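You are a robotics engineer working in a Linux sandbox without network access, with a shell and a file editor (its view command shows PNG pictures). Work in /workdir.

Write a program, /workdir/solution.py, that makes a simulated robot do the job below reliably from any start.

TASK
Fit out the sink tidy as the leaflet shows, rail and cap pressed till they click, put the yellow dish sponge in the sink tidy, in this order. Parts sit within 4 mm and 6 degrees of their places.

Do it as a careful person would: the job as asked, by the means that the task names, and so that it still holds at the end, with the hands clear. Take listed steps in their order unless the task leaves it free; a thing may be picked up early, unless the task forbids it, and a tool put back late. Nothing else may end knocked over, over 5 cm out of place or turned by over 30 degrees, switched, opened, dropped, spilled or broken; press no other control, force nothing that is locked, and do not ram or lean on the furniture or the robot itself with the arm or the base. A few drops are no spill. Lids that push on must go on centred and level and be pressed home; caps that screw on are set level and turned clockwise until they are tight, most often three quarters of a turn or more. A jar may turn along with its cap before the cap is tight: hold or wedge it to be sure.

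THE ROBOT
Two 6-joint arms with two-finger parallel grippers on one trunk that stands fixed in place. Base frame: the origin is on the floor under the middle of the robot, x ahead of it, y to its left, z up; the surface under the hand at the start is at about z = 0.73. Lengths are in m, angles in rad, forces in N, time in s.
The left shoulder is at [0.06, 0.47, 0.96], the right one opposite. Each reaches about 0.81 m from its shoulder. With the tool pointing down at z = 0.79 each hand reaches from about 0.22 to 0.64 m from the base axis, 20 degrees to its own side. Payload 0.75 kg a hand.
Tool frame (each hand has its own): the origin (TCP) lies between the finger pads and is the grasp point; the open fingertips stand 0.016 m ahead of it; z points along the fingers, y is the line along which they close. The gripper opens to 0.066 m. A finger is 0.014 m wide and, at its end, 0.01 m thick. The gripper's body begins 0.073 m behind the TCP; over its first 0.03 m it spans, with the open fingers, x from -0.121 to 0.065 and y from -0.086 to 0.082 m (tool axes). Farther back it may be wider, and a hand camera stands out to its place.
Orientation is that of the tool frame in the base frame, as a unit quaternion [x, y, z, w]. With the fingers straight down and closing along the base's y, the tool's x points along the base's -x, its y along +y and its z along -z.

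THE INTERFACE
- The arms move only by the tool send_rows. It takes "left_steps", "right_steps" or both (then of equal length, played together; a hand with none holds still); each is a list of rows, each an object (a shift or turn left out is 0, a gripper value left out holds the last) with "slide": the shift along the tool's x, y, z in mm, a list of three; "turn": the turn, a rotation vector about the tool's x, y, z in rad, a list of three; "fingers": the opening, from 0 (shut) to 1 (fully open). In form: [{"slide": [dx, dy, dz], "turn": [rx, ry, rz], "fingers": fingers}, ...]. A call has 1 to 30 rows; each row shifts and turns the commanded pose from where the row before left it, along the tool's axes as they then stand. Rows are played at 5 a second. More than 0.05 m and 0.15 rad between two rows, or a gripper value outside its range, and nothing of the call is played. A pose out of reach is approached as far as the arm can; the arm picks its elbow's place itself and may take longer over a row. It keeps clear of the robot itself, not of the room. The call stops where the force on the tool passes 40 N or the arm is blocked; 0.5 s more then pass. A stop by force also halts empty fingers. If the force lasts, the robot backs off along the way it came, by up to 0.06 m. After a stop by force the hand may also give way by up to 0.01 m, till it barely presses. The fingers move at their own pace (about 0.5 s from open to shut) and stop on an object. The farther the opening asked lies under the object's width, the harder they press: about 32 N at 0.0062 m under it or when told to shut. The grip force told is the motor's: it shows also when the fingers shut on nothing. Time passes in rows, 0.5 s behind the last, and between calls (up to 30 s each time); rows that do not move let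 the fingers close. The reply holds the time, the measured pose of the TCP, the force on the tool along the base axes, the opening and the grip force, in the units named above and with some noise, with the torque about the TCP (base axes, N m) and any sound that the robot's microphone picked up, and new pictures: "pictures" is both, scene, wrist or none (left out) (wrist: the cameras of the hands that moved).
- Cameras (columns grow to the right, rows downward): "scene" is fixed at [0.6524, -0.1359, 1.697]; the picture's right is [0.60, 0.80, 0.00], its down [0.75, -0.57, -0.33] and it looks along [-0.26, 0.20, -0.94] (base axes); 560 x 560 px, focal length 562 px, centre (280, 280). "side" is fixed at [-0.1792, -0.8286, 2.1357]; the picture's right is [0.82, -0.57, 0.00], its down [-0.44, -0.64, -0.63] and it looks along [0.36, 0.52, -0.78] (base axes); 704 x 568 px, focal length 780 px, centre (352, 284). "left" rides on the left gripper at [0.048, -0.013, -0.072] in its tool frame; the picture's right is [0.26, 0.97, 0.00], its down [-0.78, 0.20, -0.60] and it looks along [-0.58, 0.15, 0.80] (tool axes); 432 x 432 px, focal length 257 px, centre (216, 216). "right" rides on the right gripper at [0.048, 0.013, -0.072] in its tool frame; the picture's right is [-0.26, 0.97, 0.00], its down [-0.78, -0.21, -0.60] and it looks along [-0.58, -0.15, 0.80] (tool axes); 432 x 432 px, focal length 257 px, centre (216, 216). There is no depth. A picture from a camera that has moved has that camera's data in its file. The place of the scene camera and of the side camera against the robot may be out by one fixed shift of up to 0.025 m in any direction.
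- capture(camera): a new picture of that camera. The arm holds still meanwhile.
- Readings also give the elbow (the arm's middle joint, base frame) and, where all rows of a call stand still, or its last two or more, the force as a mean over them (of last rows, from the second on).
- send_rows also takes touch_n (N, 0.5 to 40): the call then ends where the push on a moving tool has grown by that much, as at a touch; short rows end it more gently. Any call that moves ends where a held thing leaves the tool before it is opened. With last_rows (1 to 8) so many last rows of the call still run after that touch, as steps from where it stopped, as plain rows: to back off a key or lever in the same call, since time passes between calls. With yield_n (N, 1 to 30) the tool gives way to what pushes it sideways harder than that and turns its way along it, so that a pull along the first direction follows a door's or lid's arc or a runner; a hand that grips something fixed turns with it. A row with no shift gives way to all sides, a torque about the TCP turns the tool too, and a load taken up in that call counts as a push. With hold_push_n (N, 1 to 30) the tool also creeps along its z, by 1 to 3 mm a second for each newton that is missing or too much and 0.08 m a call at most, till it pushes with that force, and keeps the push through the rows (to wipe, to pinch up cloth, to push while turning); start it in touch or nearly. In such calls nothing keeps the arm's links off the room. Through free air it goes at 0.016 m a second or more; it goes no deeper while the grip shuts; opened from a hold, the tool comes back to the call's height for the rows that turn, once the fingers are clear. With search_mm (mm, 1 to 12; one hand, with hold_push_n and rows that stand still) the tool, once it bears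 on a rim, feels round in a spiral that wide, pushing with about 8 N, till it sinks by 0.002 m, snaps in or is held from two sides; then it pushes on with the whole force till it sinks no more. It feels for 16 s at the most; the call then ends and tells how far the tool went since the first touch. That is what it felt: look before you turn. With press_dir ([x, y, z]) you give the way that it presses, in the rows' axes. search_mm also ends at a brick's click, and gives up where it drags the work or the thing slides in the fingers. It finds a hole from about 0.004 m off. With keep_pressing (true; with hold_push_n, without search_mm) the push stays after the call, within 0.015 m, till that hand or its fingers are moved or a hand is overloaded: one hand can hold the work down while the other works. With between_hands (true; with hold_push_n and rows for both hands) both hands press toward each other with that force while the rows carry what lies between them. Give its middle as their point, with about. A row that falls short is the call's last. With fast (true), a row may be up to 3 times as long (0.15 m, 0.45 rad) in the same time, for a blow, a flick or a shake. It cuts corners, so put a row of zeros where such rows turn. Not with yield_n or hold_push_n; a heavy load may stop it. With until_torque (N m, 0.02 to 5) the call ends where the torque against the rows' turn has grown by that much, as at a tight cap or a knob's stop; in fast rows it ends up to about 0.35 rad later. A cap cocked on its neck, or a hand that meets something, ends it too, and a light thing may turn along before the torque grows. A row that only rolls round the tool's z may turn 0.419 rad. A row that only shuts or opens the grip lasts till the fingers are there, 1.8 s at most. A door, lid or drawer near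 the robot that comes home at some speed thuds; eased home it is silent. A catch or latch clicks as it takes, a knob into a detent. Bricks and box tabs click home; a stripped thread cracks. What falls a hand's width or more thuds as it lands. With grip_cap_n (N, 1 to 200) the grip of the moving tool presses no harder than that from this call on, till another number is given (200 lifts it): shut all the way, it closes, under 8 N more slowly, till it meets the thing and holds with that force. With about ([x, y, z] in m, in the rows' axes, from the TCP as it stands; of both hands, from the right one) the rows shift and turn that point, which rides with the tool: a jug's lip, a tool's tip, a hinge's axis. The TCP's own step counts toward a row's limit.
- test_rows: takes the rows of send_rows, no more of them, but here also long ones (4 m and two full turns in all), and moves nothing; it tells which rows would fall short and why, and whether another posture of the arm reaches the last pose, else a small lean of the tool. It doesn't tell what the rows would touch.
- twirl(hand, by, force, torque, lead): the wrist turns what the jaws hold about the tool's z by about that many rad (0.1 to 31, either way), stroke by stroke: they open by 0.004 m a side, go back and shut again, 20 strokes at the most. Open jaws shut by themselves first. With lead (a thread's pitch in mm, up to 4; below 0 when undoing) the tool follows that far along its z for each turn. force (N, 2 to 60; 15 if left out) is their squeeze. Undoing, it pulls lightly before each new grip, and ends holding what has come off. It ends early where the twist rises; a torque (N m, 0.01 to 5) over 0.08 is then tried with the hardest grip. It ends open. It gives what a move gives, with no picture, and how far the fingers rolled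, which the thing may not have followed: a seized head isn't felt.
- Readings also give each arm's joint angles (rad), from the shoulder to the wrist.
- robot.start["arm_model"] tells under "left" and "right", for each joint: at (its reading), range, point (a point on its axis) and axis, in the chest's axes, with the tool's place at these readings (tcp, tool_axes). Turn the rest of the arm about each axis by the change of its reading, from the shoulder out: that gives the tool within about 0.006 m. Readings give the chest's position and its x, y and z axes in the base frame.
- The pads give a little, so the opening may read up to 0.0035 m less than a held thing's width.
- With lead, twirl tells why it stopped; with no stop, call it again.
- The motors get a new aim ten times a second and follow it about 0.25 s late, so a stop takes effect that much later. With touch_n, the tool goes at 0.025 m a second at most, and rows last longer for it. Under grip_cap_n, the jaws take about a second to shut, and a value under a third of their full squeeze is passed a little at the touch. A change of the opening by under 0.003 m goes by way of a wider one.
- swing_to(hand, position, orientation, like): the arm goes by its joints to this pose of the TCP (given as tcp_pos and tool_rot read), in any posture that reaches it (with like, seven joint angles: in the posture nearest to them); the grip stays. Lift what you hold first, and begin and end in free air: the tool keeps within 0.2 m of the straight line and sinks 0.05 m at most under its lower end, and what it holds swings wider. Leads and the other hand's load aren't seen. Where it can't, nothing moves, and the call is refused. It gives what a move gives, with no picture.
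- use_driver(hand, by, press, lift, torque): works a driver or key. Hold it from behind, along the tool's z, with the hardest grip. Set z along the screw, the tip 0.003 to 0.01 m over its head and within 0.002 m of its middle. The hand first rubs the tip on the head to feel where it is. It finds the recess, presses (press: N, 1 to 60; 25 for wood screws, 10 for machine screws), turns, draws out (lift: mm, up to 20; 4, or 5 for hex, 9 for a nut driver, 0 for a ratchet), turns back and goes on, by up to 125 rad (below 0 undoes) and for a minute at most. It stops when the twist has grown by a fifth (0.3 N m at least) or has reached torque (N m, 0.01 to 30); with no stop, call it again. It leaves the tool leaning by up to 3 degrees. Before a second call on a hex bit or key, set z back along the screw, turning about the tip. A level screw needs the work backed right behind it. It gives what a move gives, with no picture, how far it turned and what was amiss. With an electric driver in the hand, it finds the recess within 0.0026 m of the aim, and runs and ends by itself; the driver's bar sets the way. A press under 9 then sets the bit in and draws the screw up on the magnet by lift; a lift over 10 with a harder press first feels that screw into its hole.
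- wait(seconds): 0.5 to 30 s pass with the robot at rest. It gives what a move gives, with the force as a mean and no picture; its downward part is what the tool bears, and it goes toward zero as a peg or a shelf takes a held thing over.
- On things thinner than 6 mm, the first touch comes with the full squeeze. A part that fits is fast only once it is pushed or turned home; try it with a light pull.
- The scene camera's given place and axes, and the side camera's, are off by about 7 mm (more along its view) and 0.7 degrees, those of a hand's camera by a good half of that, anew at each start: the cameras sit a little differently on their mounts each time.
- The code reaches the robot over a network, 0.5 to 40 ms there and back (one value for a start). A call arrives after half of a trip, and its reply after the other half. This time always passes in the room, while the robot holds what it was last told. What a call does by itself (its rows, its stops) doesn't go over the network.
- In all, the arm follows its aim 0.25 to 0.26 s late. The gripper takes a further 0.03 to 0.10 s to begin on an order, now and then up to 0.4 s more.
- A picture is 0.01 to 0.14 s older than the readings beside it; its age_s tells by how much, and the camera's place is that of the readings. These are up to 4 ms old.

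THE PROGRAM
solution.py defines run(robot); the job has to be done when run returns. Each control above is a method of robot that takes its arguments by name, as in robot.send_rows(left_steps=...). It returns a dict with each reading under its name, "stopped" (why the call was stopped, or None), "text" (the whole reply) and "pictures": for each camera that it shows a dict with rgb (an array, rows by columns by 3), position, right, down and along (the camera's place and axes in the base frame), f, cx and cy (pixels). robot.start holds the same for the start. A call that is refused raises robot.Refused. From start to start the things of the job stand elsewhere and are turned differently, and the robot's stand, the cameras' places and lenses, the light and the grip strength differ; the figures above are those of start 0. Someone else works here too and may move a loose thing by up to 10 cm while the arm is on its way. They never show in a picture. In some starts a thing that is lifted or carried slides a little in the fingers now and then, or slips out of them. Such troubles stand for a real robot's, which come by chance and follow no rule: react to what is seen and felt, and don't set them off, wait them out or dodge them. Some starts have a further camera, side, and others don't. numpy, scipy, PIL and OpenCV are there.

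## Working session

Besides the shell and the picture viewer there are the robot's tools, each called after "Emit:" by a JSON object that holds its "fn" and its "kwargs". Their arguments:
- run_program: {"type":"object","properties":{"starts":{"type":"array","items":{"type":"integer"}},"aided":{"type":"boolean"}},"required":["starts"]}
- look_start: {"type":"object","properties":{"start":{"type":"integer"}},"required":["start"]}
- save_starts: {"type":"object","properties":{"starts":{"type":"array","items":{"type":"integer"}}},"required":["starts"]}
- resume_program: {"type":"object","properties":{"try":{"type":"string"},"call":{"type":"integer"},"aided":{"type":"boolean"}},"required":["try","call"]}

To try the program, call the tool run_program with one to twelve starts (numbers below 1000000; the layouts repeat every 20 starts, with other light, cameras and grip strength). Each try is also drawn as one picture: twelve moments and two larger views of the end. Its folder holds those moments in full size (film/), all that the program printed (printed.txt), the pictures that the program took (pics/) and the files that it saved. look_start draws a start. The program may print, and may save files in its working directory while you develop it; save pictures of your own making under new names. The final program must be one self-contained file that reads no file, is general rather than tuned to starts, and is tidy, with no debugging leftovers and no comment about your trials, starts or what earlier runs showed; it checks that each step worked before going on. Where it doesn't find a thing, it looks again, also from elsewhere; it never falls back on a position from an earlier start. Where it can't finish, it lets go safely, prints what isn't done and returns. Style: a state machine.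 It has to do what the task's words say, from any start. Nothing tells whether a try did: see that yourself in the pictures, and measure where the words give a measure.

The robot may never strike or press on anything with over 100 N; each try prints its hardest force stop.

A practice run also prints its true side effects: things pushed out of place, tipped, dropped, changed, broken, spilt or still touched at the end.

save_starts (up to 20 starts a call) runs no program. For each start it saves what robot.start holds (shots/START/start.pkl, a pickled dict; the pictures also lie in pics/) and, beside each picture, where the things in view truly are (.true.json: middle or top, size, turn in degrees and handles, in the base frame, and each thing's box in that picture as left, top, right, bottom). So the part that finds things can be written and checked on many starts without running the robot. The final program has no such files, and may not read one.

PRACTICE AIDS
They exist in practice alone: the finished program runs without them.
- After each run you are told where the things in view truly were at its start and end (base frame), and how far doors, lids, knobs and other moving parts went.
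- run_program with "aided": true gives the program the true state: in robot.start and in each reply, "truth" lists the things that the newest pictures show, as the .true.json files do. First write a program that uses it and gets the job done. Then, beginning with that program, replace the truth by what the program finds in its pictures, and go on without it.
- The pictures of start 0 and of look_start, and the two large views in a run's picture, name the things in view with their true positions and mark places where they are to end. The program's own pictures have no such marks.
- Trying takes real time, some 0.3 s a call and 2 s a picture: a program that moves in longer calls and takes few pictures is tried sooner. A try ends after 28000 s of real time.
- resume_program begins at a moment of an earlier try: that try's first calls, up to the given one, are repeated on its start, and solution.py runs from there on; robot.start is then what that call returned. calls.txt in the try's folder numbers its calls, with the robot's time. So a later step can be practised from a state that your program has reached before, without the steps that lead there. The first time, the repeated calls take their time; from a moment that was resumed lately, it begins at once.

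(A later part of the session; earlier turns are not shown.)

```bash
cd /workdir && cat src/c_models.py src/d_view.py src/e_kin.py
```

```text
# ---------------------------------------------------------------- the things, in mm

def tidy_solids():
    """Origin under the middle of the body; x points to the pockets, y to the sockets."""
    rings = [rounded(124.8, 62.2, 4, 0), rounded(128, 65.7, 5, 32.1), rounded(128, 65.7, 5, 34.1),
             rounded(126.8, 64.5, 3.8, 35.1), rounded(122.3, 59.7, 1.5, 1.5), rounded(124, 61.7, 1, 35.1)]
    pieces = [[4 * k + j for j in range(4)] for k in range(4)] + [[4 * k + 3, (4 * k + 4) % 16] for k in range(4)]
    solids = [(BLUE, np.vstack([ring[piece] for ring in rings])) for piece in pieces]
    solids += [(BLUE, box(-123, 123, -60, 60, 1.5, 3)),
               (BLUE, box(62.3, 65.9, -61, 61, 1, 34.2)), (RIM, box(62.3, 65.9, -57, 57, 34.2, 34.25)),
               (BLUE, box(64.1, 124, -1.8, 1.8, 1, 34.2)), (RIM, box(68, 120, -1.8, 1.8, 34.2, 34.25))]
    for x in (-106.2, 44.0):
        solids += [(BLUE, turned([(9, 0), (9, 34.3)], x, 73.6, 16)), (HOLE, turned([(4.2, 34.3), (4.2, 34.35)], x, 73.6, 16))]
    return solids


def grid_solids():
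    solids = [(STEEL, box(-89.1, 89.1, -57.5, 57.5, 3.3, 4.8))]
    for s in (1, -1):
        solids += [(SLOT, box(x - 1.5, x + 1.5, s * 5.2, s * 48.9, 4.8, 4.85)) for x in np.linspace(-70, 70, 11)]
        tab = [rounded(5.8 - e, 18 - e, 3.5 - e, z, s * 87) for e, z in ((2, 41.8), (0, 43.8), (0, 57.1), (2, 59.1))]
        solids += [(BLACK, np.vstack(tab)), (MASK, box(s * 84, s * 87, -16, 16, 4.8, 41.8))]
    return solids


def rail_solids():
    """Origin midway between the feet of the legs."""
    bend = [(58.7 + 16.3 * np.cos(a), 98.3 + 16.3 * np.sin(a)) for a in np.linspace(0, np.pi / 2, 4)]
    wire = [(75, 0)] + bend + [(44.8, 114.6)]
    return [(BLACK, rod((-44.8, 0, 114.6), (44.8, 0, 114.6), 7.2))] + [
        (CHROME, rod((s * a[0], 0, a[1]), (s * b[0], 0, b[1]), 3.7, 12)) for s in (1, -1) for a, b in zip(wire, wire[1:])]


def bowl_solids():
    bands = ((STEEL, ((98, 0), (94, 0), (123, 73), (119, 73))), (RIM, ((124, 73), (118, 73), (124, 74), (118, 74))))
    return [(material, MM * np.array([(r * np.cos(b), r * np.sin(b), z) for b in (a, a + np.pi / 12) for r, z in band]))
            for a in np.arange(24) * np.pi / 12 for material, band in bands]


def leaflet_solids():
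    """A card that leans back from its lower edge, with the larger drawings on it."""
    lean = ry(-60 * DEG).T
    drawing = np.array([(h, y, z) for h, y in ((3, 45), (25, 18), (0, -45), (-27, -18)) for z in (0, 0.5)])
    centres = ((196, 152), (187, 52), (176, -49), (182, -150), (52, 53), (60, -50), (64, -151))
    return [(PALE, box(0, 306, -210, 210, -3, 0) @ lean)] + [(INK, MM * (drawing + (h, y, 0)) @ lean) for h, y in centres]


def finger_solids(side):
    """In the tool frame, with the pad at y = 0."""
    tip = [(x, y, 15.6) for x in (-1.1, 8.8) for y in (-0.1, 1.6)]
    middle = [(x, y, -25) for x in (-15.3, 17) for y in (3.7, 19)]
    root = [(x, y, z) for x, z, ys in ((25, -37, (5, 19)), (30, -49, (6, 25)), (-26, -56, (7, 24)), (10, -67, (8, 24)))
            for y in ys]
    return [(BLACK, MM * np.array(tip + middle) * [1, side, 1]), (MASK, MM * np.array(middle + root) * [1, side, 1])]


SHAPES = {name: Shape(solids) for name, solids in {
    "tidy": tidy_solids(),
    "grid": grid_solids(),
    "rail": rail_solids(),
    "block": [(WOOD, box(-94.5, 94.5, -24.8, 24.8, 0, 39.3))],
    "bottle": [(ORANGE, turned([(23.5, 0), (25.7, 3), (25.7, 37.2)])), (PALE, turned([(25.7, 37.2), (25.7, 71.6)])),
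               (ORANGE, turned([(25.7, 71.6), (25.7, 78.1), (23.8, 83.5), (14.4, 92.8)])),
               (ORANGE, turned([(13.8, 92.8), (13.8, 96.9)], n=16)),
               (ORANGE, turned([(9.2, 96.9), (9.2, 105.1), (8, 106.3)], n=16))],
    "cap": [(BLACK, turned([(13.6, 0), (13.6, 16.6), (12.6, 17.6)])), (BLACK, turned([(4.5, 17.6), (3.8, 26.4)], n=12))],
    "brush": [(BRISTLE, turned([(24.6, 0), (20.8, 23.7)])),
              (WOOD, turned([(20.8, 23.7), (22.8, 26.7), (22.8, 35.8), (12.4, 43.4)])),
              (WOOD, turned([(12.4, 48.8), (18.7, 56.6), (18.6, 72.1), (11.6, 77), (4, 78)])),
              (MASK, turned([(12, 43.4), (12, 48.8)], n=12))],
    "sponge": [(YELLOW, box(-43, 43, -27, 27, 7, 32)), (MASK, box(-43, 43, -27, 27, 0, 7))],
    "bowl": bowl_solids(),
    "leaflet": leaflet_solids(),
    "stand": [(MASK, box(-60, 178, -640, 640, 790, 833))],
    "finger+": finger_solids(1),
    "finger-": finger_solids(-1),
    "gripper": [(MASK, box(-22, 22, -86, 86, -100, -73)), (MASK, box(-121, -20, -28, 28, -135, -73)),
                (MASK, box(-30, 30, -38, 38, -225, -90))],
    "lens": [(MASK, box(36, 66, -26, 26, -98, -71))],
    "forearm": [(MASK, box(-30, 300, -38, 38, -30, 30))],
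    "upper arm": [(MASK, box(-35, 35, -45, 45, -30, 330))],
}.items()}
# ---------------------------------------------------------------- pictures

def ramp(x, low, high):
    return np.clip((x - low) / (high - low), 0, 1)


def coldness(colour):
    return (colour[..., 2] - colour[..., 0]) / (colour[..., 2] + colour[..., 0] + 0.12)


def looks_like(colour):
    """How well white-balanced colours fit each material, from 0 to 1."""
    light, cold = colour[..., 1], coldness(colour)
    blue, warm = ramp(cold, 0.04, 0.11), ramp(-cold, 0.05, 0.14)
    pale = (1 - blue) * (1 - warm) * ramp(light, 0.3, 0.45)
    fits = {BLUE: blue, RIM: blue, ORANGE: warm, WOOD: warm, YELLOW: warm, BRISTLE: ramp(-cold, 0.02, 0.08),
            BLACK: ramp(light, 0.52, 0.36) * (1 - warm) * ramp(cold, 0.16, 0.09), SLOT: 1 - warm, HOLE: 1 - warm,
            PALE: pale, STEEL: np.maximum(pale, 0.5 * blue), INK: ramp(light, 0.85, 0.65)}
    return np.stack([fits.get(material, np.ones_like(light)) for material in range(MASK + 1)], -1)


class View:
    """One picture, with the place of its camera as the robot gave it."""

    def __init__(self, name, picture):
        self.name = name
        self.given = pose(np.array([picture[k] for k in ("right", "down", "along")]).T, picture["position"])
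        self.given[:3, :3] = rot(rotvec(self.given))
        self.T = self.given.copy()
        self.f, self.centre = picture["f"], np.array([picture["cx"], picture["cy"]]) - 0.5
        self.rgb = picture["rgb"]
        self.size = np.array(self.rgb.shape[1::-1])
        self.white = self.table_colour()

    def table_colour(self):
        """The colour of the bare table, or failing that of the pale parts of the picture."""
        pixels = np.mgrid[0:self.size[0]:6, 0:self.size[1]:6].reshape(2, -1).T
        colours = self.rgb[pixels[:, 1], pixels[:, 0]].astype(float)
        spots = self.on_plane(pixels, TABLE_Z)
        pale = (np.ptp(colours, axis=1) < 0.26 * colours.max(1)) & (colours[:, 1] > 0.6 * np.percentile(colours[:, 1], 93))
        table = pale & (abs(spots[:, 0] - 0.48) < 0.24) & (abs(spots[:, 1]) < 0.45)
        colours = colours[table if table.sum() > 150 else pale if pale.any() else slice(None)]
        return np.median(colours[colours[:, 1] >= np.percentile(colours[:, 1], 35)], axis=0) + 1

    def project(self, points):
        local = (np.asarray(points) - self.T[:3, 3]) @ self.T[:3, :3]
        return local[..., :2] / np.maximum(local[..., 2:], 1e-3) * self.f + self.centre

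    def depth(self, points):
        return (np.asarray(points) - self.T[:3, 3]) @ self.T[:3, 2]

    def rays(self, pixels):
        flat = (np.asarray(pixels, float) - self.centre) / self.f
        return np.concatenate([flat, np.ones_like(flat[..., :1])], -1) @ self.T[:3, :3].T

    def on_plane(self, pixels, z):
        rays = self.rays(pixels)
        return self.T[:3, 3] + rays * (z - self.T[2, 3]) / np.minimum(rays[..., 2:], -1e-3)

    def inside(self, pixels, margin=0):
        return np.all((pixels >= margin) & (pixels <= self.size - 1 - margin), axis=-1)

    def sample(self, pixels):
        """White-balanced colours at the pixels."""
        return np.stack([map_coordinates(self.rgb[..., c], [pixels[..., 1], pixels[..., 0]], "f4", order=1, mode="nearest")
                         for c in range(3)], -1) / self.white

    def cast(self, scene, pixels):
        """Depth, scene entry and material seen at the pixels; scene lists (shape, pose)."""
        rays = self.rays(pixels)
        depth, which, material = np.full(len(rays), np.inf), np.full(len(rays), -1), np.zeros(len(rays), int)
        for k, (shape, T) in enumerate(scene):
            d, solid = shape.cast(apply(inv(T), self.T[:3, 3]), rays @ T[:3, :3])
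            hit = d < depth
            depth[hit], which[hit], material[hit] = d[hit], k, shape.material[solid[hit]]
        return depth, which, material


class Outline:
    """Points on the visible outlines of one shape in one view, and the picture's edges that match them."""

    def __init__(self, view, scene, k, spacing=4.0):
        shape, T = scene[k]
        facing = shape.faces @ np.r_[apply(inv(T), view.T[:3, 3]), 1] > 0
        index = np.flatnonzero((facing[:, 0] != facing[:, 1]) & (shape.material[shape.owner] != MASK))
        ends = apply(T, shape.points[shape.edges[index]])
        depth = view.depth(ends)
        index, ends = index[depth.min(1) > 0.015], ends[depth.min(1) > 0.015]
        length = np.minimum(norm(np.diff(view.project(ends), axis=1)[:, 0], axis=1), 1000)
        marks = np.arange(spacing / 2, length.sum(), spacing)
        e = np.searchsorted(np.cumsum(length), marks)
        self.edge, self.along = index[e], (np.cumsum(length)[e] - marks) / length[e]
        corners = shape.points[shape.edges[self.edge]]
        self.local = corners[:, 0] + self.along[:, None] * (corners[:, 1] - corners[:, 0])
        points = apply(T, self.local)
        self.pixel = view.project(points)
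        tangent = np.diff(view.project(ends[e]), axis=1)[:, 0]
        self.normal = tangent[:, ::-1] * [1, -1] / (norm(tangent, axis=1)[:, None] + 1e-9)
        inward = view.project(points + 0.01 * (apply(T, shape.centres[shape.owner[self.edge]]) - points)) - self.pixel
        self.normal *= np.where((inward * self.normal).sum(1) > 0, -1, 1)[:, None]
        self.inner = shape.material[shape.owner[self.edge]]
        self.plain = ~np.isin(self.inner, (BRISTLE, STEEL)) & ((self.inner != BLUE) | (self.local[:, 2] > 0.012))
        self.keep(view.inside(self.pixel, 3))
        n, depth = len(self.edge), view.depth(apply(T, self.local))
        d, which, material = view.cast(scene, np.vstack([self.pixel + s * self.normal for s in (-0.4, 0.4, 2.0)]))
        d, which, material = d.reshape(3, n), which.reshape(3, n), material.reshape(3, n)
        self.outer = material[1]
        seen = (which[0] == k) & (material[0] == self.inner) & (d[1] > depth - 0.004)
        self.keep(seen & (material[1] == material[2]) & contrasts(self.inner, self.outer))

    def keep(self, chosen):
        for key, value in vars(self).items():
            setattr(self, key, value[chosen])

    def match(self, view, reach):
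        """Looks up to reach pixels to both sides of each point for an edge with the right colours."""
        steps = np.arange(-np.ceil(reach) - 2.5, np.ceil(reach) + 2.6, 0.5)
        line = self.pixel[:, None] + steps[:, None] * self.normal[:, None]
        side = (self.normal[:, ::-1] * [1, -1])[:, None]
        colour = sum(view.sample(line + s * side) for s in (-1, 0, 1)) / 3
        n, rows = len(steps), np.arange(len(self.pixel))
        change = colour[:, 5:n - 3] - colour[:, 3:n - 5]
        light = change.mean(2)
        strength = np.sqrt(light ** 2 + 4 * ((change - light[..., None]) ** 2).mean(2))
        fits = looks_like(colour)
        inner, outer = fits[rows, :, self.inner], fits[rows, :, self.outer]
        fit = np.maximum(inner[:, :n - 8], inner[:, 1:n - 7]) * np.maximum(outer[:, 8:], outer[:, 7:-1])
        own = np.isin(self.inner, COLOURED) & (self.outer == NOTHING)
        fit[own] *= (1 - np.minimum(inner[own, 8:], inner[own, 7:-1])) * ramp(colour[own, 8:, 1], 0.2, 0.33)
        darker = np.isin(self.inner, (BLACK, SLOT, HOLE))
        fit[darker] *= light[darker] > 0
        fit[self.inner == RIM] *= light[self.inner == RIM] < 0
        peak = (strength[:, 1:-1] >= strength[:, :-2]) & (strength[:, 1:-1] > strength[:, 2:])
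        quality = peak * fit[:, 1:-1] * np.sqrt(ramp(strength[:, 1:-1], 0.015, 0.2)) * view.inside(line[:, 5:-5], 2)
        best = (quality * np.exp(-0.5 * (steps[5:-5] / (0.7 * reach)) ** 2)).argmax(1)
        a, b, c = (strength[rows, best + j] for j in range(3))
        self.offset = steps[best + 5] + 0.25 * (a - c) / np.minimum(a - 2 * b + c, -1e-9) * peak[rows, best]
        self.quality = np.where(quality[rows, best] > 0.2, quality[rows, best], 0)
        self.target = self.pixel + self.offset[:, None] * self.normal
        return self

    def agreed(self):
        """For each plainly visible point, whether the picture has its edge where the model has it."""
        return ((self.quality > 0) & (abs(self.offset) < 1.2))[self.plain]


WARM = (ORANGE, WOOD, YELLOW, BRISTLE)
COLOURED = WARM + (BLUE, BLACK)


def contrasts(inner, outer):
    """Whether an outline between these two materials shows in a picture."""
    alike = (inner == outer) | (outer == MASK) | ((inner == PALE) & (outer == NOTHING)) | (inner == RIM) & (outer != BLUE)
    return ~(alike | (inner == BLUE) & np.isin(outer, (RIM, HOLE)) | np.isin(inner, WARM) & np.isin(outer, WARM))


# ---------------------------------------------------------------- arm geometry

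UPPER_ARM, ELBOW_BEND, FOREARM, WRIST = np.hypot(0.3, 0.06), np.arctan2(0.06, 0.3), 0.3, 0.1997
LOWEST_JOINTS = np.array([-2.0, -1.0, 0.5, -1.9, 0.25, -2.9])
HIGHEST_JOINTS = np.array([2.0, 1.15, 2.6, 1.9, 2.1, 2.9])
FLANGE = ry(np.pi / 2)
SHOULDER = {"left": np.array([0.06, 0.47, 0.96]), "right": np.array([0.06, -0.47, 0.96])}


def links(hand, q):
    """Poses of upper arm, forearm and tool at these joint angles, and the tool's Jacobian."""
    upper = pose(rz(q[0]) @ ry(q[1] + ELBOW_BEND), SHOULDER[hand])
    fore = pose(rz(q[0]) @ ry(q[1] + q[2] - np.pi / 2), upper[:3, 3] + UPPER_ARM * upper[:3, 2])
    wrist = fore[:3, 3] + FOREARM * fore[:3, 0]
    R = fore[:3, :3] @ rx(q[3]) @ ry(q[4])
    tool = pose(R @ rx(q[5]) @ FLANGE, wrist + WRIST * R[:, 0])
    axes = np.array([UP, upper[:3, 1], upper[:3, 1], fore[:3, 0], R[:, 1], R[:, 0]])
    pivots = np.array([upper[:3, 3], upper[:3, 3], fore[:3, 3], wrist, wrist, wrist])
    return upper, fore, tool, np.vstack([np.cross(axes, tool[:3, 3] - pivots).T, axes.T])


def forward(hand, q):
    return links(hand, q)[2]


def backward(hand, T):
    """Joint angles for a tool pose; out of reach the arm is stretched towards it."""
    wrist = T[:3, 3] - WRIST * T[:3, 2] - SHOULDER[hand]
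    d = np.clip(norm(wrist), 0.05, UPPER_ARM + FOREARM - 1e-5)
    waist = np.arctan2(wrist[1], wrist[0])
    lift = np.arccos(wrist[2] / norm(wrist)) - np.arccos((UPPER_ARM ** 2 + d ** 2 - FOREARM ** 2) / (2 * UPPER_ARM * d))
    elbow = np.pi - np.arccos((UPPER_ARM ** 2 + FOREARM ** 2 - d ** 2) / (2 * UPPER_ARM * FOREARM))
    M = (rz(waist) @ ry(lift + elbow - np.pi / 2)).T @ T[:3, :3] @ FLANGE.T
    return np.array([waist, lift - ELBOW_BEND, elbow + ELBOW_BEND, np.arctan2(M[1, 0], -M[2, 0]),
                     np.arccos(np.clip(M[0, 0], -1, 1)), np.arctan2(M[0, 1], M[0, 2])])


def room_in_joints(q):
    return min((q - LOWEST_JOINTS).min(), (HIGHEST_JOINTS - q).min())


def read_pose(reply, hand):
    return pose(Rotation.from_quat(reply[hand + "_tool_rot"]).as_matrix(), reply[hand + "_tcp_pos"])
```

```bash
cd /workdir && cat src/f_belief.py src/g_find.py
```

```text
# ---------------------------------------------------------------- what is believed about the world

def spread(shift_mm, turn_deg):
    return np.r_[np.broadcast_to(shift_mm, 3) * MM, np.broadcast_to(turn_deg, 3) * DEG]


def lever(p):
    """How a nudge of a frame moves a frame fixed to it at the offset p."""
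    A = np.eye(6)
    A[:3, 3:] = np.cross(p, np.eye(3))
    return A


def both(R):
    return np.kron(np.eye(2), R)


class Belief:
    """One Kalman filter over the arms' flaws, the cameras' mounts and the poses of all things.

    Every frame hangs on a parent: the table (None), a hand, or another thing.
    """

    def __init__(self, start):
        self.parent, self.local, self.slot, self.P = {}, {}, {}, np.zeros((0, 0))
        self.joints, self.width, self.offsets, self.mount = {}, {}, {}, {}
        self.things, self.whites = [], {}
        self.take(start)
        for hand in HANDS:
            self.offsets[hand] = np.zeros(6)
            self.reserve(hand + " joints", np.full(6, 0.035))
            self.hang(hand + " base", None, on_table(0.4, 0), spread(3, 0.3))
            self.hang(hand, None, np.eye(4), spread(2, 0.3))
            self.mount[hand] = inv(read_pose(start, hand)) @ View(hand, start["pictures"][hand]).given
            self.hang(hand + " camera", hand, self.mount[hand], spread(2.5, 0.3))
            usual = backward(hand, tool_pose((0.42, SHOULDER[hand][1] / 3, 0.82)))
            J = self.tool(hand, usual)[1][:3]
            self.refine(lambda: [(J, np.zeros(3), np.full(3, 0.007 ** -2))], 1)
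        self.hang("stand", None, np.eye(4), spread(1, 0.1))
        self.hang("scene camera", None, View("scene", start["pictures"]["scene"]).given, spread(16, 0.6))

    def save(self):
        return deepcopy(vars(self))

    def restore(self, state):
        vars(self).update(deepcopy(state))

    def take(self, reply):
        """Notes the arms' readings; each move leaves the tool a little less certain."""
        for hand in HANDS:
            q = backward(hand, read_pose(reply, hand))
            if hand in self.slot:
                self.loosen(hand, spread(0.35, 0.09) * np.sqrt(min(1, abs(q - self.joints[hand]).max() / 0.1)))
            self.joints[hand], self.width[hand] = q, reply[hand + "_width"]

    def view(self, name, picture):
        view = View(name, picture)
        self.whites.setdefault(name, []).append(view.white)
        view.white = np.median(self.whites[name], axis=0)
        if name in HANDS:
            self.joints[name] = backward(name, view.given @ inv(self.mount[name]))
        view.T = self.pose(name + " camera")
        return view

    def reserve(self, name, sigma):
        if name not in self.slot:
            self.slot[name] = slice(len(self.P), len(self.P) + 6)
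            self.P = np.pad(self.P, (0, 6))
        self.P[self.slot[name]] = self.P[:, self.slot[name]] = 0
        self.loosen(name, sigma)

    def loosen(self, name, sigma):
        self.P[self.slot[name], self.slot[name]] += np.diag(np.square(sigma))

    def hang(self, name, parent, local, sigma):
        self.parent[name], self.local[name] = parent, local.copy()
        self.reserve(name, sigma)
        if name in SHAPES and name not in self.things:
            self.things.append(name)

    def rehang(self, name, parent):
        """Gives a thing another parent and keeps what is known of its pose."""
        T, J = self.locate(name)
        frame, K = self.locate(parent)
        A = np.eye(len(self.P))
        A[self.slot[name]] = both(frame[:3, :3].T) @ (J - lever(T[:3, 3] - frame[:3, 3]) @ K)
        self.P = A @ self.P @ A.T
        self.parent[name], self.local[name] = parent, inv(frame) @ T

    def forget(self, name):
        if name in self.things:
            self.things.remove(name)

    def footing(self, hand):
        """How the arm as a whole stands off its given place."""
        return self.local[hand + " base"] @ shift(-0.4, 0, -TABLE_Z)

    def tool(self, hand, q):
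        """The true tool pose at read joint angles, and its Jacobian."""
        base, frame = self.local[hand + " base"], self.footing(hand)
        _, _, T, arm = links(hand, q + self.offsets[hand])
        T, J = frame @ T, np.zeros((6, len(self.P)))
        J[:, self.slot[hand + " joints"]] = both(frame[:3, :3]) @ arm
        J[:, self.slot[hand + " base"]] = lever(T[:3, 3] - base[:3, 3])
        J[:, self.slot[hand]] = both(T[:3, :3])
        return T @ self.local[hand], J

    def joints_for(self, hand, T):
        """The readings at which the tool truly has this pose."""
        return backward(hand, inv(self.footing(hand)) @ T @ inv(self.local[hand])) - self.offsets[hand]

    def locate(self, name):
        """A frame's pose in the base frame, and how it changes with the filter's state."""
        if name is None:
            return np.eye(4), np.zeros((6, len(self.P)))
        if name in HANDS:
            return self.tool(name, self.joints[name])
        frame, J = self.locate(self.parent[name])
        T = frame @ self.local[name]
        J = lever(T[:3, 3] - frame[:3, 3]) @ J
        J[:, self.slot[name]] += both(frame[:3, :3])
        return T, J

    def pose(self, name):
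        return self.locate(name)[0]

    def doubt(self, name, other=None, point=(0, 0, 0)):
        """The largest standard deviation of a point of one frame against another frame."""
        (T, J), (frame, K) = self.locate(name), self.locate(other)
        p = apply(T, point)
        D = (lever(p - T[:3, 3]) @ J - lever(p - frame[:3, 3]) @ K)[:3]
        return np.sqrt(np.linalg.eigvalsh(D @ self.P @ D.T)[-1])

    def robot_parts(self, hand, q=None, width=None):
        """The parts of an arm as key: (shape, pose), as it stands or at other readings."""
        q, half = (self.joints[hand], self.width[hand] / 2) if q is None else (q, width / 2)
        upper, fore, T, _ = links(hand, q + self.offsets[hand])
        T = self.footing(hand) @ T @ self.local[hand]
        parts = {"finger+": T @ shift(0, half, 0), "finger-": T @ shift(0, -half, 0), "gripper": T, "lens": T,
                 "forearm": fore, "upper arm": upper}
        return {(hand, part): (SHAPES[part], T) for part, T in parts.items()}

    def scene(self, view):
        """Everything that a camera may see, as name: (shape, pose)."""
        scene = {name: (SHAPES[name], self.pose(name)) for name in self.things}
        for hand in HANDS:
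            scene.update({key: part for key, part in self.robot_parts(hand).items()
                          if hand != view.name or "finger" in key[1]})
        return scene

    def refine(self, measure, rounds):
        """An iterated update; measure() lists (Jacobian, residual, weight) at the present estimate, or nothing when done."""
        prior, moved = inv(self.P), np.zeros(len(self.P))
        H = prior
        for _ in range(rounds):
            terms = list(measure())
            if not terms:
                break
            H = prior + sum(J.T @ (weight[:, None] * J) for J, _, weight in terms)
            step = np.linalg.solve(H, sum(J.T @ (weight * residual) for J, residual, weight in terms) - prior @ moved)
            moved += step
            self.local = {name: nudge(T, step[self.slot[name]]) for name, T in self.local.items()}
            self.offsets = {hand: q + step[self.slot[hand + " joints"]] for hand, q in self.offsets.items()}
        self.P = inv(H)
        self.P = (self.P + self.P.T) / 2

    def pixel_jacobian(self, view, frame, points, normals):
        """How points riding on a frame move along the normals in a picture."""
        (T, J), (camera, K) = self.locate(frame), self.locate(view.name + " camera")
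        flat = (view.project(points) - view.centre) / view.f
        g = np.c_[normals, -(flat * normals).sum(1)] * (view.f / view.depth(points))[:, None] @ camera[:3, :3].T
        return np.c_[g, np.cross(points - T[:3, 3], g)] @ J - np.c_[g, np.cross(points - camera[:3, 3], g)] @ K

    def pin(self, view, name, seen):
        """Draws the estimate towards the rough pose at which a search saw a thing in a view."""
        shape = SHAPES[name]
        local = np.repeat(shape.middle + 0.5 * shape.radius * np.array([[1, 0, 0], [-1, 0, 0], [0, 1, 0], [0, -1, 0]]), 2, 0)
        targets, normals = view.project(apply(seen, local)), np.tile(np.eye(2), (4, 1))

        def measure():
            view.T = self.pose(view.name + " camera")
            points = apply(self.pose(name), local)
            offsets = ((targets - view.project(points)) * normals).sum(1)
            return [(self.pixel_jacobian(view, name, points, normals), offsets, np.full(8, 2.5 ** -2))]
        self.refine(measure, 3)
        view.T = self.pose(view.name + " camera")

    def fit(self, views, names):
        """Fits the outlines of the named things; tells for each (points in sight, share that match)."""
        reach, outlines, calm = {}, {}, []

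        def measure():
            if sum(calm) == 2:
                return
            for view in views:
                view.T = self.pose(view.name + " camera")
                scene = self.scene(view)
                for key in names:
                    T, last = scene[key][1], outlines.pop((view, key), None)
                    outline = Outline(view, list(scene.values()), list(scene).index(key))
                    if len(outline.pixel) < 6:
                        continue
                    J = self.pixel_jacobian(view, key if key in SHAPES else key[0], apply(T, outline.local), outline.normal)
                    if last is None:
                        r = min(2 + 3 * np.sqrt(((J @ self.P) * J).sum(1).max()), 24)
                    else:
                        moved = norm(view.project(apply(T, last.local)) - last.pixel, axis=1).max()
                        r = np.clip(2 + 3 * moved, 0.55 * reach[view, key], reach[view, key])
                    r = reach[view, key] = max(r, FINE_REACH)
                    outlines[view, key] = outline.match(view, r)
                    weight = outline.quality / (1 + (outline.offset / max(0.6, r / 3)) ** 2)
                    weight *= np.where(outline.plain & ~np.isin(outline.inner, (CHROME, RIM)), 1, 0.3)
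                    weight *= (outline.inner != SLOT) | (r < 5)
                    yield J, outline.offset, weight / max(0.35, r / 7) ** 2 / (1 + weight.sum() / 25)
            calm.append(all(reach[key] == FINE_REACH for key in outlines))
        self.refine(measure, 10)
        for view in views:
            view.T = self.pose(view.name + " camera")
            view.outlines = {key: outline for (seen_in, key), outline in outlines.items() if seen_in is view}
        agreed = {key: np.concatenate([[]] + [v.outlines[key].agreed() for v in views if key in v.outlines]) for key in names}
        return {key: (len(a), a.mean()) for key, a in agreed.items() if len(a)}

    def observe(self, views, names):
        """Fits the things that are where they were thought to be; returns these, and those that are not."""
        names, missed = [name for name in names if name in self.things], set()
        before = self.save()
        while True:
            support = self.fit(views, names)
            worst = min(support, key=lambda name: support[name][1], default=None)
            if worst is None or support[worst][1] >= MIN_SUPPORT:
                return {name for name in support if support[name][0] >= 15}, missed
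            self.restore(before)
            names.remove(worst)
            if support[worst][0] >= 15:
                missed.add(worst)


FINE_REACH = 2.5
MIN_SUPPORT = 0.45


# ---------------------------------------------------------------- searching a picture for a thing

WORK_AREA = ((0.14, 0.82), (-0.62, 0.62))
TELLTALE = {"tidy": BLUE, "grid": BLACK, "rail": BLACK, "block": WOOD, "bottle": ORANGE, "cap": BLACK, "brush": WOOD,
            "sponge": YELLOW, "bowl": RIM, "leaflet": INK}
HUES = {ORANGE: (0, 0.71), WOOD: (0.62, 0.96), YELLOW: (0.94, 2)}
ROUND = ("bottle", "cap", "brush", "bowl")


class Stencil:
    """Points within and just around a thing's telltale colour, as it rests in a given way."""

    def __init__(self, name, rest):
        shape, cell = SHAPES[name], 1.5 * MM
        points = apply(rest, shape.points)
        self.margin = {"tidy": 7, "block": 5, "sponge": 5, "bowl": 4, "leaflet": 7}.get(name, 3) * MM
        low, high = points.min(0) - 3 * self.margin, points.max(0) + 3 * self.margin
        x, y = np.mgrid[low[0]:high[0]:cell, low[1]:high[1]:cell]
        rays = np.c_[x.ravel(), y.ravel(), np.full(x.size, -5.0)]
        depth, solid = shape.cast(apply(inv(rest), 5 * UP), rays @ rest[:3, :3])
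        mask = (np.isfinite(depth) & (shape.material[solid] == TELLTALE[name])).reshape(x.shape)
        z = np.where(np.isfinite(depth), 5 - 5 * depth, 0).reshape(x.shape)
        inward = distance_transform_edt(mask) * cell
        outward, nearest = distance_transform_edt(~mask, return_indices=True)
        edge = min(self.margin, 0.7 * inward.max())
        within = evenly(np.argwhere((inward >= edge) & (inward <= 2 * edge + cell)))
        beside = evenly(np.argwhere(abs(outward * cell - 1.4 * self.margin) < cell / 2))
        within, beside = tuple(within.T), tuple(beside.T)
        closest = tuple(nearest[:, beside[0], beside[1]])
        self.within = np.c_[x[within], y[within], z[within]]
        self.top = np.c_[x[beside], y[beside], z[beside] if name == "leaflet" else maximum_filter(z * mask, 9)[closest]]
        self.normal = np.c_[x[beside] - x[closest], y[beside] - y[closest]]
        coloured = points[shape.edges[shape.material[shape.owner] == TELLTALE[name]].ravel()]
        self.foot = self.top[:, 2] if name == "leaflet" else np.full(len(self.top), coloured[:, 2].min())


def evenly(items, count=48):
    return items[np.random.default_rng(0).permutation(len(items))[np.arange(count) % len(items)]]


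def cue(view, scene, name):
    """How much each pixel speaks for the named thing, leaving out what other things explain."""
    material, colour = TELLTALE[name], view.rgb / view.white.astype("f4")
    if material == RIM:
        grey = cv2.GaussianBlur(colour[..., 1], (0, 0), 0.8)
        fits = ramp(np.hypot(*np.gradient(grey)), 0.01, 0.06)
    elif material == BLUE:
        fits = ramp(coldness(colour), 0.03, 0.06)
    else:
        fits = looks_like(colour)[..., material]
    if material in HUES:
        green = (colour[..., 1] + 0.02) / (colour[..., 0] + 0.02)
        fits *= ramp(np.minimum(green - HUES[material][0], HUES[material][1] - green), -0.04, 0.04)
    fits = np.ascontiguousarray(fits, "f4")
    for key, (shape, T) in scene.items():
        if key != name:
            for k in np.flatnonzero(np.isin(shape.material, (material, MASK, INK))):
                points = apply(T, shape.points[np.unique(shape.edges[shape.owner == k])])
                if view.depth(points).min() > 0.005:
                    cv2.fillConvexPoly(fits, cv2.convexHull(view.project(points).round().astype("i4")), 0.3)
    return np.pad(fits, 1, constant_values=0.3)


def search(view, fits, name, rest, area, count=3):
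    """The best few (score, pose) of a thing resting in a given way within an area of the table."""
    stencil = Stencil(name, rest)

    def lookup(points):
        pixels = np.clip(view.project(points).round().astype(int) + 1, 0, view.size + 1)
        return fits[pixels[..., 1], pixels[..., 0]]
    anchor = stencil.within[0]
    (low, high), step = np.transpose(area), 0.8 * stencil.margin
    (x0, y0), (x1, y1) = low - norm(anchor[:2]), high + norm(anchor[:2])
    spots = np.mgrid[x0:x1:step, y0:y1:step].reshape(2, -1).T
    spots = np.c_[spots, np.full(len(spots), TABLE_Z + anchor[2])]
    upright = tilt_of(rest) < 0.1
    turns = np.arange(0, np.pi if upright else 2 * np.pi, stencil.margin / SHAPES[name].radius)
    turns = [0.0] if upright and name in ROUND else np.arange(-0.3, 0.3, 0.04) if name == "leaflet" else turns
    spots = spots if name in ("bowl", "leaflet") else spots[lookup(spots) > 0.5]
    found = []
    for yaw in turns:
        R = rz(yaw)
        origins = spots - R @ anchor
        origins = origins[np.all((origins[:, :2] > low) & (origins[:, :2] < high), axis=1)]
        score = np.zeros(len(origins))
        for k in range(0, 48, 8):
            part = slice(k, k + 8)
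            beside = origins[:, None] + stencil.top[part] @ R.T
            facing = (view.T[:2, 3] - origins[:, :2]) @ (stencil.normal[part] @ R[:2, :2].T).T > 0
            beside[..., 2] = np.where(facing, TABLE_Z + stencil.foot[part], beside[..., 2])
            score += (lookup(origins[:, None] + stencil.within[part] @ R.T) - lookup(beside)).sum(1)
            keep = score > 0.2 * (k + 4)
            origins, score = origins[keep], score[keep]
        found += [(score[i] / 48, pose(R, origins[i]) @ rest) for i in np.argsort(-score)[:20]]
    best = []
    for score, T in sorted(found, key=lambda f: -f[0]):
        if len(best) < count and all(norm(T[:3, 3] - other[:3, 3]) > 0.025 for _, other in best):
            best.append((score, T))
    return best


def around(T, reach):
    return [(max(x - reach, low), min(x + reach, high)) for x, (low, high) in zip(T[:2, 3], WORK_AREA)]


def align(belief, view):
    """Turns a camera that is unsure of its aim onto the large things that are already known."""
    for name in ("tidy", "sponge", "block", "bottle"):
        if name not in belief.things or belief.parent[name] is not None:
            continue
        view.T, T = belief.pose(view.name + " camera"), belief.pose(name)
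        doubt = belief.doubt(name, view.name + " camera")
        if view.inside(view.project(T[:3, 3]), 20) and doubt * view.f > 4 * view.depth(T[:3, 3]) > 0:
            fits = cue(view, belief.scene(view), name)
            for score, seen in search(view, fits, name, np.eye(4), around(T, 4 * doubt), 1):
                turn = 0 if name in ROUND else wrap(yaw_of(seen) - yaw_of(T), np.pi)
                if score > 0.6 and abs(turn) < 0.25:
                    belief.pin(view, name, pose(rz(turn) @ T[:3, :3], seen[:3, 3]))


def discover(belief, views, name, rests=(np.eye(4),), area=WORK_AREA):
    """Searches views for a thing and, if it is there, puts it into the belief afresh."""
    guesses = []
    for view in views:
        view.T = belief.pose(view.name + " camera")
        fits = cue(view, belief.scene(view), name)
        guesses += [(score, T, view) for rest in rests for score, T in search(view, fits, name, rest, area)]
    if name == "tidy":
        guesses += [(score, T @ pose(rz(np.pi)), view) for score, T, view in guesses]
    guesses.sort(key=lambda guess: -guess[0])
    before, best, merit = belief.save(), None, 0
    for score, T, view in guesses[:5]:
        if score < (0.2 if name == "bowl" else 0.4) or score + 1 < merit:
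            break
        level = tilt_of(T) < 0.1 and name != "sponge"
        belief.hang(name, None, T, spread((60, 60, 0.3), (0.15, 0.15, 15)) if level else spread((60, 60, 3), (3, 3, 15)))
        if name == "block":
            belief.hang("rail", name, shift(0, 0, 0.008), spread((1, 1, 0.3), (1.5, 0.3, 0.5)))
        belief.pin(view, name, T)
        count, share = (99, 1) if name in ("bowl", "leaflet") else belief.fit(views, [name]).get(name, (0, 0))
        if count >= 8 and share > 0.6 and score + share > merit:
            best, merit = belief.save(), score + share
        belief.restore(before)
    belief.restore(best or before)
    return best is not None
```

```bash
cd /workdir && cat src/h_arm.py src/i_plan.py src/j_steps.py
```

```text
# ---------------------------------------------------------------- driving an arm

PLAY = 0.75 * np.array([0.006, 0.012, 0.009, 0.003, 0.003, 0.004])
FULL_WIDTH = 0.066


def between(hand, a, b, step):
    """Joint angles from a (left out) to b, close enough together to make one row each."""
    shares = np.linspace(0, 1, 2 + int(abs(b - a).max() / 0.03))
    poses = [forward(hand, a + s * (b - a)) for s in shares]
    gaps = [gap(A, B) for A, B in zip(poses, poses[1:])]
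    cost = np.cumsum([0] + [max(norm(d[:3]) / step, norm(d[3:]) / 0.14, 1e-9) for d in gaps])
    return [a + s * (b - a) for s in np.interp(np.linspace(0, cost[-1], 1 + int(np.ceil(cost[-1])))[1:], cost, shares)]


class Arm:
    """Drives one arm by joint angles, making up for its sag and the play in its joints."""

    def __init__(self, robot, belief, hand):
        self.robot, self.belief, self.hand = robot, belief, hand
        self.sag = np.array([0, -0.023, -0.01, 0, 0, 0])
        self.command = self.q + self.sag
        self.reply = robot.start

    @property
    def q(self):
        return self.belief.joints[self.hand]

    @property
    def pose(self):
        return self.belief.pose(self.hand)

    @property
    def width(self):
        return self.belief.width[self.hand]

    def swing(self, q):
        T = forward(self.hand, q + self.sag)
        self.reply = self.robot.swing_to(hand=self.hand, position=list(T[:3, 3]),
                                         orientation=list(Rotation.from_matrix(T[:3, :3]).as_quat()))
        self.belief.take(self.reply)
        self.command = q + self.sag

    def send(self, rows, **options):
        """Plays the rows; tells whether all of them were played."""
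        for k in range(0, len(rows), 30):
            self.reply = self.robot.send_rows(**{self.hand + "_steps": rows[k:k + 30]}, **options)
            self.belief.take(self.reply)
            if self.reply["stopped"]:
                self.command = self.q + self.sag
                return False
        return True

    def play(self, commands, step=0.04, rest=1, **options):
        rows = []
        for command in commands:
            for q in between(self.hand, self.command, command, step):
                change = inv(forward(self.hand, self.command)) @ forward(self.hand, q)
                rows.append({"slide": list(change[:3, 3] / MM), "turn": list(rotvec(change))})
                self.command = q
        return self.send(rows + [{"slide": [0, 0, 0]}] * rest, **options)

    def follow(self, path, step=0.04, learn=True, **options):
        """Goes through the joint angles of the path, taking up the play before each change of way."""
        commands, last, way = [], self.q, np.full(6, 9.0)
        for q in path:
            before, way = way, np.clip((q - last) / 0.0015, -1, 1)
            if abs(way - before).max() > 1:
                commands.append(last + self.sag + way * PLAY)
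            commands.append(q + self.sag + way * PLAY)
            last = q
        done = self.play(commands, step, **options)
        if done and learn:
            moved = abs(way) == 1
            self.sag[moved] = (self.command - way * PLAY - self.q)[moved]
        return done

    def line(self, *poses, **options):
        """Goes along straight lines through the given true poses of the tool."""
        path, start = [], self.pose
        for end in poses:
            change = gap(start, end)
            count = 1 + int(norm(change[:3]) / 0.015)
            path += [self.belief.joints_for(self.hand, nudge(start, change * (k + 1) / count)) for k in range(count)]
            start = end
        return self.follow(path, **options)

    def settle(self, goal, point=(0, 0, 0), tolerance=1.0 * MM, tries=4):
        """Corrects what is left between the tool and a pose, chiefly at a point of the tool frame."""
        weights = np.array([1, 1, 0.6, 0.15, 0.15, 0.15])
        for _ in range(tries):
            A = weights[:, None] * lever(self.pose[:3, :3] @ point)
            error = A @ gap(self.pose, goal)
            note("settle", error / MM)  # dev
            if norm(error) < tolerance:
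                break
            J = A @ links(self.hand, self.q + self.belief.offsets[self.hand])[3]
            if not self.follow([self.q + np.linalg.solve(J.T @ J + 0.03 ** 2 * np.eye(6), J.T @ error)], rest=2):
                return False
        return True

    def grip(self, width, **options):
        return self.send([{"fingers": float(np.clip(width / FULL_WIDTH, 0, 1))}], **options)


# ---------------------------------------------------------------- planning

PARK = {hand: backward(hand, tool_pose((0.28, side * 0.45, 1.05), -side * 70 * DEG)) for hand, side in zip(HANDS, (1, -1))}
OTHER = dict(zip(HANDS, HANDS[::-1]))
BERTH = {"leaflet": 0.01, "bowl": 0.004, "stand": 0.012, "arm": 0.025}
BACK_OFF = 0.07


def raised(T, height):
    return shift(0, 0, height) @ T


def backed(T, distance=BACK_OFF):
    return T @ shift(0, 0, -distance)


def within_reach(hand, T):
    wrist = T[:3, 3] - WRIST * T[:3, 2] - SHOULDER[hand]
    return shift(wrist * min(0, 0.58 / norm(wrist) - 1)) @ T


def strain(q):
    """How awkward a posture is; infinite if the arm cannot take it."""
    room = room_in_joints(q)
    if room < 0.03:
        return np.inf
    return 4 * max(0, 0.3 - room) + 2 * max(0, 1.0 - q[2]) ** 2 + 2 * max(0, 0.7 - q[4]) ** 2 + 0.1 * q[3] ** 2


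def crowding(clearance):
    return np.inf if clearance < 0.002 else 2 * max(0, 1 - clearance / 0.015) ** 2


class Room:
    """What one hand must keep clear of, as points on the surfaces of things and of the other arm."""

    def __init__(self, belief, hand, without=(), more=()):
        self.belief, self.hand = belief, hand
        bodies = [(SHAPES[name], belief.pose(name), BERTH.get(name, 0)) for name in belief.things
                  if name not in without and belief.parent[name] != hand]
        bodies += [(shape, T, BERTH["arm"]) for shape, T in [*belief.robot_parts(OTHER[hand]).values(), *more]]
        self.dots = np.vstack([apply(T, shape.dots) for shape, T, _ in bodies])
        self.berth = np.concatenate([np.full(len(shape.dots), berth) for shape, _, berth in bodies])

    def distance(self, shape, T):
        near = np.square(self.dots - apply(T, shape.middle)).sum(1) < (shape.radius + 0.06) ** 2
        return (shape.distance(apply(inv(T), self.dots[near])) - self.berth[near]).min() if near.any() else 0.05

    def clearance(self, q, width, load=None):
        """The least distance of the hand, and of a load (shape, pose in the hand), from all else."""
        parts = self.belief.robot_parts(self.hand, q, width)
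        del parts[self.hand, "upper arm"]
        bodies = list(parts.values()) + ([(load[0], parts[self.hand, "gripper"][1] @ load[1])] if load else [])
        return min(min(self.distance(shape, T), 6 * (apply(T, shape.points)[:, 2].min() - TABLE_Z)) for shape, T in bodies)

    def route(self, goal, load=None):
        """Joint angles that lead to the goal, as low over the things as leaves good room."""
        hand, start, width = self.hand, self.belief.joints[self.hand], self.belief.width[self.hand]
        ends = [(forward(hand, q)[:3, 3], 0.8 * self.clearance(q, width, load)) for q in (start, goal)]

        def lifted(q, z):
            T = forward(hand, q)
            return np.clip(backward(hand, within_reach(hand, raised(T, max(0, z - T[2, 3])))), LOWEST_JOINTS, HIGHEST_JOINTS)

        def slack(path, worst):
            least = 0
            for a, b in zip([start] + path, path):
                for q in between(hand, a, b, 0.02):
                    p = forward(hand, q)[:3, 3]
                    need = min(0.03, *(room + 0.25 * norm(p - end) for end, room in ends))
                    least = min(least, self.clearance(q, width, load) - need)
                    if least < worst:
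                        return least
            return least
        best, most = None, -np.inf
        for detour in ([], [PARK[hand]]):
            for z in np.arange(min(p[2] for p, _ in ends), 1.12, 0.035):
                path = [lifted(start, z), *detour, lifted(goal, z), goal]
                room = slack(path, most)
                if room > most:
                    best, most = path, room
                if most > -0.002:
                    return best
        note("tight route", most)  # dev
        return best if most > -0.02 else None


def cheapest(options, extra, limit=np.inf):
    """The least (cost, option) of options given as (first cost, option), with a dearer cost added where it matters."""
    best = (limit, None)
    for cost, option in sorted(options, key=lambda entry: entry[0]):
        if cost >= best[0]:
            break
        cost += extra(option)
        if cost < best[0]:
            best = (cost, option)
    return best if best[1] is not None else (np.inf, None)


def best_pose(room, poses, moves, width, limit=np.inf):
    """Of tool poses given as (cost, pose), the one from which the given small moves are made with most ease."""
    options = []
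    for cost, T in poses:
        joints = [room.belief.joints_for(room.hand, T)]
        if strain(joints[0]) < np.inf:
            joints += [room.belief.joints_for(room.hand, move(T)) for move in moves]
            options.append((cost + max(map(strain, joints)), (T, joints)))
    cost, option = cheapest(options, lambda option: max(crowding(room.clearance(q, width)) for q in option[1]), limit)
    return cost, option and option[0]


def best_viewpoint(belief, hand, targets, more=(), shunned=()):
    """Joint angles at which the hand's camera sees all target points from close by, and not along a shunned way."""
    room, centre = Room(belief, hand, more=more), np.mean(targets, axis=0)
    hiding = [(SHAPES[name], belief.pose(name)) for name in belief.things] + list(belief.robot_parts(OTHER[hand]).values())
    options = []
    for yaw, slope, lean, distance in product(np.arange(-180, 180, 15) * DEG, np.array([25, 38, 52, 65]) * DEG,
                                              np.array([18, 38]) * DEG, (0.17, 0.22, 0.28, 0.36, 0.45)):
        way = rz(yaw) @ [np.cos(slope), 0, -np.sin(slope)]
        T = tool_pose(centre - distance * way, yaw, np.pi / 2 - slope - lean) @ shift(-belief.mount[hand][:3, 3])
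        q = belief.joints_for(hand, T)
        cost = 0.5 * strain(q) + 5 * distance + sum(2 * abs(way @ other) ** 4 for other in shunned)
        if cost < np.inf:
            options.append((cost, q))

    def hindrance(q):
        if room.clearance(q, FULL_WIDTH) < 0.015:
            return np.inf
        parts = belief.robot_parts(hand, q, FULL_WIDTH)
        camera = parts[hand, "gripper"][1] @ belief.mount[hand]
        rays, local = targets - camera[:3, 3], apply(inv(camera), targets)
        hidden = abs(local[:, :2]).max(1) > 0.72 * local[:, 2]
        for shape, T in hiding + [parts[hand, "finger+"], parts[hand, "finger-"]]:
            hidden |= shape.cast(apply(inv(T), camera[:3, 3]), rays @ T[:3, :3])[0] < 1 - 0.012 / norm(rays, axis=1)
        return 4 * hidden.mean()
    return cheapest(options, hindrance)


# ---------------------------------------------------------------- the steps of the leaflet

def spins(count):
    return [pose(rz(2 * np.pi * k / count)) for k in range(count)]


def seats(points, count):
    """Poses of a thing on its base, each with a cost for being off the first point."""
    return [((norm(np.subtract(point, points[0])) / 32) ** 2, shift(np.array(point) * MM) @ spin)
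            for point in points for spin in spins(count)]


def grasps(points, yaws=(0,), pitches=(-30, -15, 0, 10, 20, 30, 40), rolls=(0,)):
    """Tool poses in a thing's frame, each with a cost for its lean and for being off the first point."""
    return [(cost + (pitch / 45) ** 2 + (roll / 35) ** 2, tool_pose(T[:3, 3], yaw * DEG, pitch * DEG, roll * DEG))
            for (cost, T), yaw, pitch, roll in product(seats(points, 1), yaws, pitches, rolls)]


@dataclass
class Step:
    name: str
    base: str           # the thing that it goes into or onto, or None for the table
    seats: list         # (cost, pose on the base) when it is home
    symmetry: list
    grasps: list
    square: tuple       # its axes that shut fingers turn square to the line along which they close
    width: float        # between the fingers
    depth: float        # from first meeting the base to being home
    marks: list         # points of the base at which it enters, in mm
    clicks: bool = False

    @property
    def wide(self):
        return min(self.width + 0.02, FULL_WIDTH)

    @property
    def loose(self):
        return self.width + 0.009

    def nearest_seat(self, local):
        """The seat that is closest to a pose on the base."""
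        if self.name in ROUND:
            return pose(rz(yaw_of(local)), self.seats[0][1][:3, 3])
        return min((seat for _, seat in self.seats), key=lambda seat: norm(gap(seat, local) * [1, 1, 1, 0.1, 0.1, 0.1]))


STEPS = [
    Step("grid", "tidy", seats([(-30.5, 0, 4)], 2), spins(2), grasps([(87, 0, 53)], (90, -90)), (1, 2), 0.0116, 0.031,
         [(x, y, 45) for x in (-119, 58) for y in (-57, 57)]),
    Step("rail", "tidy", seats([(-31.1, 73.6, 5)], 2), spins(2),
         grasps([(0, 0, 111), (-30, 0, 111)], (0,), (-15, 0, 10, 20, 30, 40, 48), (-40, -28, -15, 0, 15, 28, 40)), (0,),
         0.0144, 0.03, [(x, 73.6, z) for x in (-106.2, 44) for z in (37, 70)], clicks=True),
    Step("bottle", "tidy", seats([(94.5, 31.2, 3)], 24), spins(24), grasps([(0, 0, 68), (0, 0, 80)]), (2,), 0.0514, 0.032,
         [(94.5, 31.2, 40)]),
    Step("cap", "bottle", seats([(0, 0, 96.9)], 24), spins(24), grasps([(0, 0, 19)]), (2,), 0.0272, 0.0095,
         [(0, 0, 108)], clicks=True),
    Step("brush", "tidy", seats([(94.5, -31.2, 3)], 24), spins(24), grasps([(0, 0, 70)]), (2,), 0.0374, 0.032,
         [(94.5, -31.2, 40)]),
    Step("sponge", "tidy", seats([(-30, 0, 11), (-45, 0, 11), (-15, 0, 11), (-45, 0, 21), (-15, 0, 21)], 24), spins(2),
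         grasps([(0, 0, 29), (-15, 0, 29), (15, 0, 29)]), (0, 2), 0.054, 0.024, [(-30, 0, 40)]),
]
HOVER = 0.012
EASY = 3.0


def plan_place(room, step, grasp, limit=np.inf):
    """The cost and the tool pose of the easiest way to seat a thing that is held with this grasp."""
    base = room.belief.pose(step.base)
    return best_pose(room, [(cost, base @ seat @ grasp) for cost, seat in step.seats],
                     (lambda T: raised(T, step.depth + HOVER), backed), step.loose, limit)


def plan_pick(belief, step, limit=np.inf):
    """The cost, hand and grasp that make both taking and seating the thing easiest."""
    rooms = {hand: Room(belief, hand, without=[step.name]) for hand in HANDS}
    thing, best = belief.pose(step.name), (np.inf, None, None)
    for lean, grasp in sorted(step.grasps, key=lambda entry: entry[0]):
        for hand, room in rooms.items():
            taking, T = best_pose(room, [(lean, thing @ spin @ grasp) for spin in step.symmetry],
                                  (backed, lambda T: raised(T, 0.05)), step.wide, limit)
            cost = taking + plan_place(room, step, grasp, limit - taking)[0] if taking < limit else np.inf
            if cost < limit:
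                best, limit = (cost, hand, inv(thing) @ T), cost
    return best


def free_spots(belief, name, ground):
    """Places on the known part of the table with room for a thing, from those that both hands reach best."""
    dots = np.vstack([apply(belief.pose(other), SHAPES[other].dots) for other in belief.things if other != name])[:, :2]
    radius, chosen = norm(SHAPES[name].points[:, :2], axis=1).max(), []
    spots = np.mgrid[0.2:0.7:0.02, -0.5:0.5:0.02].reshape(2, -1).T
    spots = spots[(spots @ ground[:, :2].T + ground[:, 2]).max(1) < -radius]
    for spot in sorted(spots, key=lambda spot: max(norm(spot - SHOULDER[hand][:2]) for hand in HANDS)):
        if norm(dots - spot, axis=1).min() > radius + 0.02 and all(norm(spot - other) > 0.05 for other in chosen):
            chosen.append(spot)
    return [on_table(*spot) for spot in chosen[:8]]


def plan_move(belief, step, ground):
    """The step, hand and grasp for the next move: straight home, or to a spot from which that is easier."""
    least, hand, grasp = plan_pick(belief, step)
    best, before = (step, hand, grasp), belief.save()
    note("direct", step.name, least, hand)  # dev
    if least > EASY and step.name != "rail":
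        least -= 0.5
        for spot in free_spots(belief, step.name, ground):
            belief.hang(step.name, None, spot, spread(1, 1))
            second = plan_pick(belief, step, min(least, EASY))[0]
            belief.restore(before)
            if second < least:
                detour = replace(step, base=None, seats=[(0, spot @ spin) for spin in step.symmetry], depth=0.01, clicks=False)
                first, hand, grasp = plan_pick(belief, detour, least - second)
                note("detour", spot[:2, 3], first, second)  # dev
                if hand:
                    best, least = (detour, hand, grasp), first + second
    return best
```

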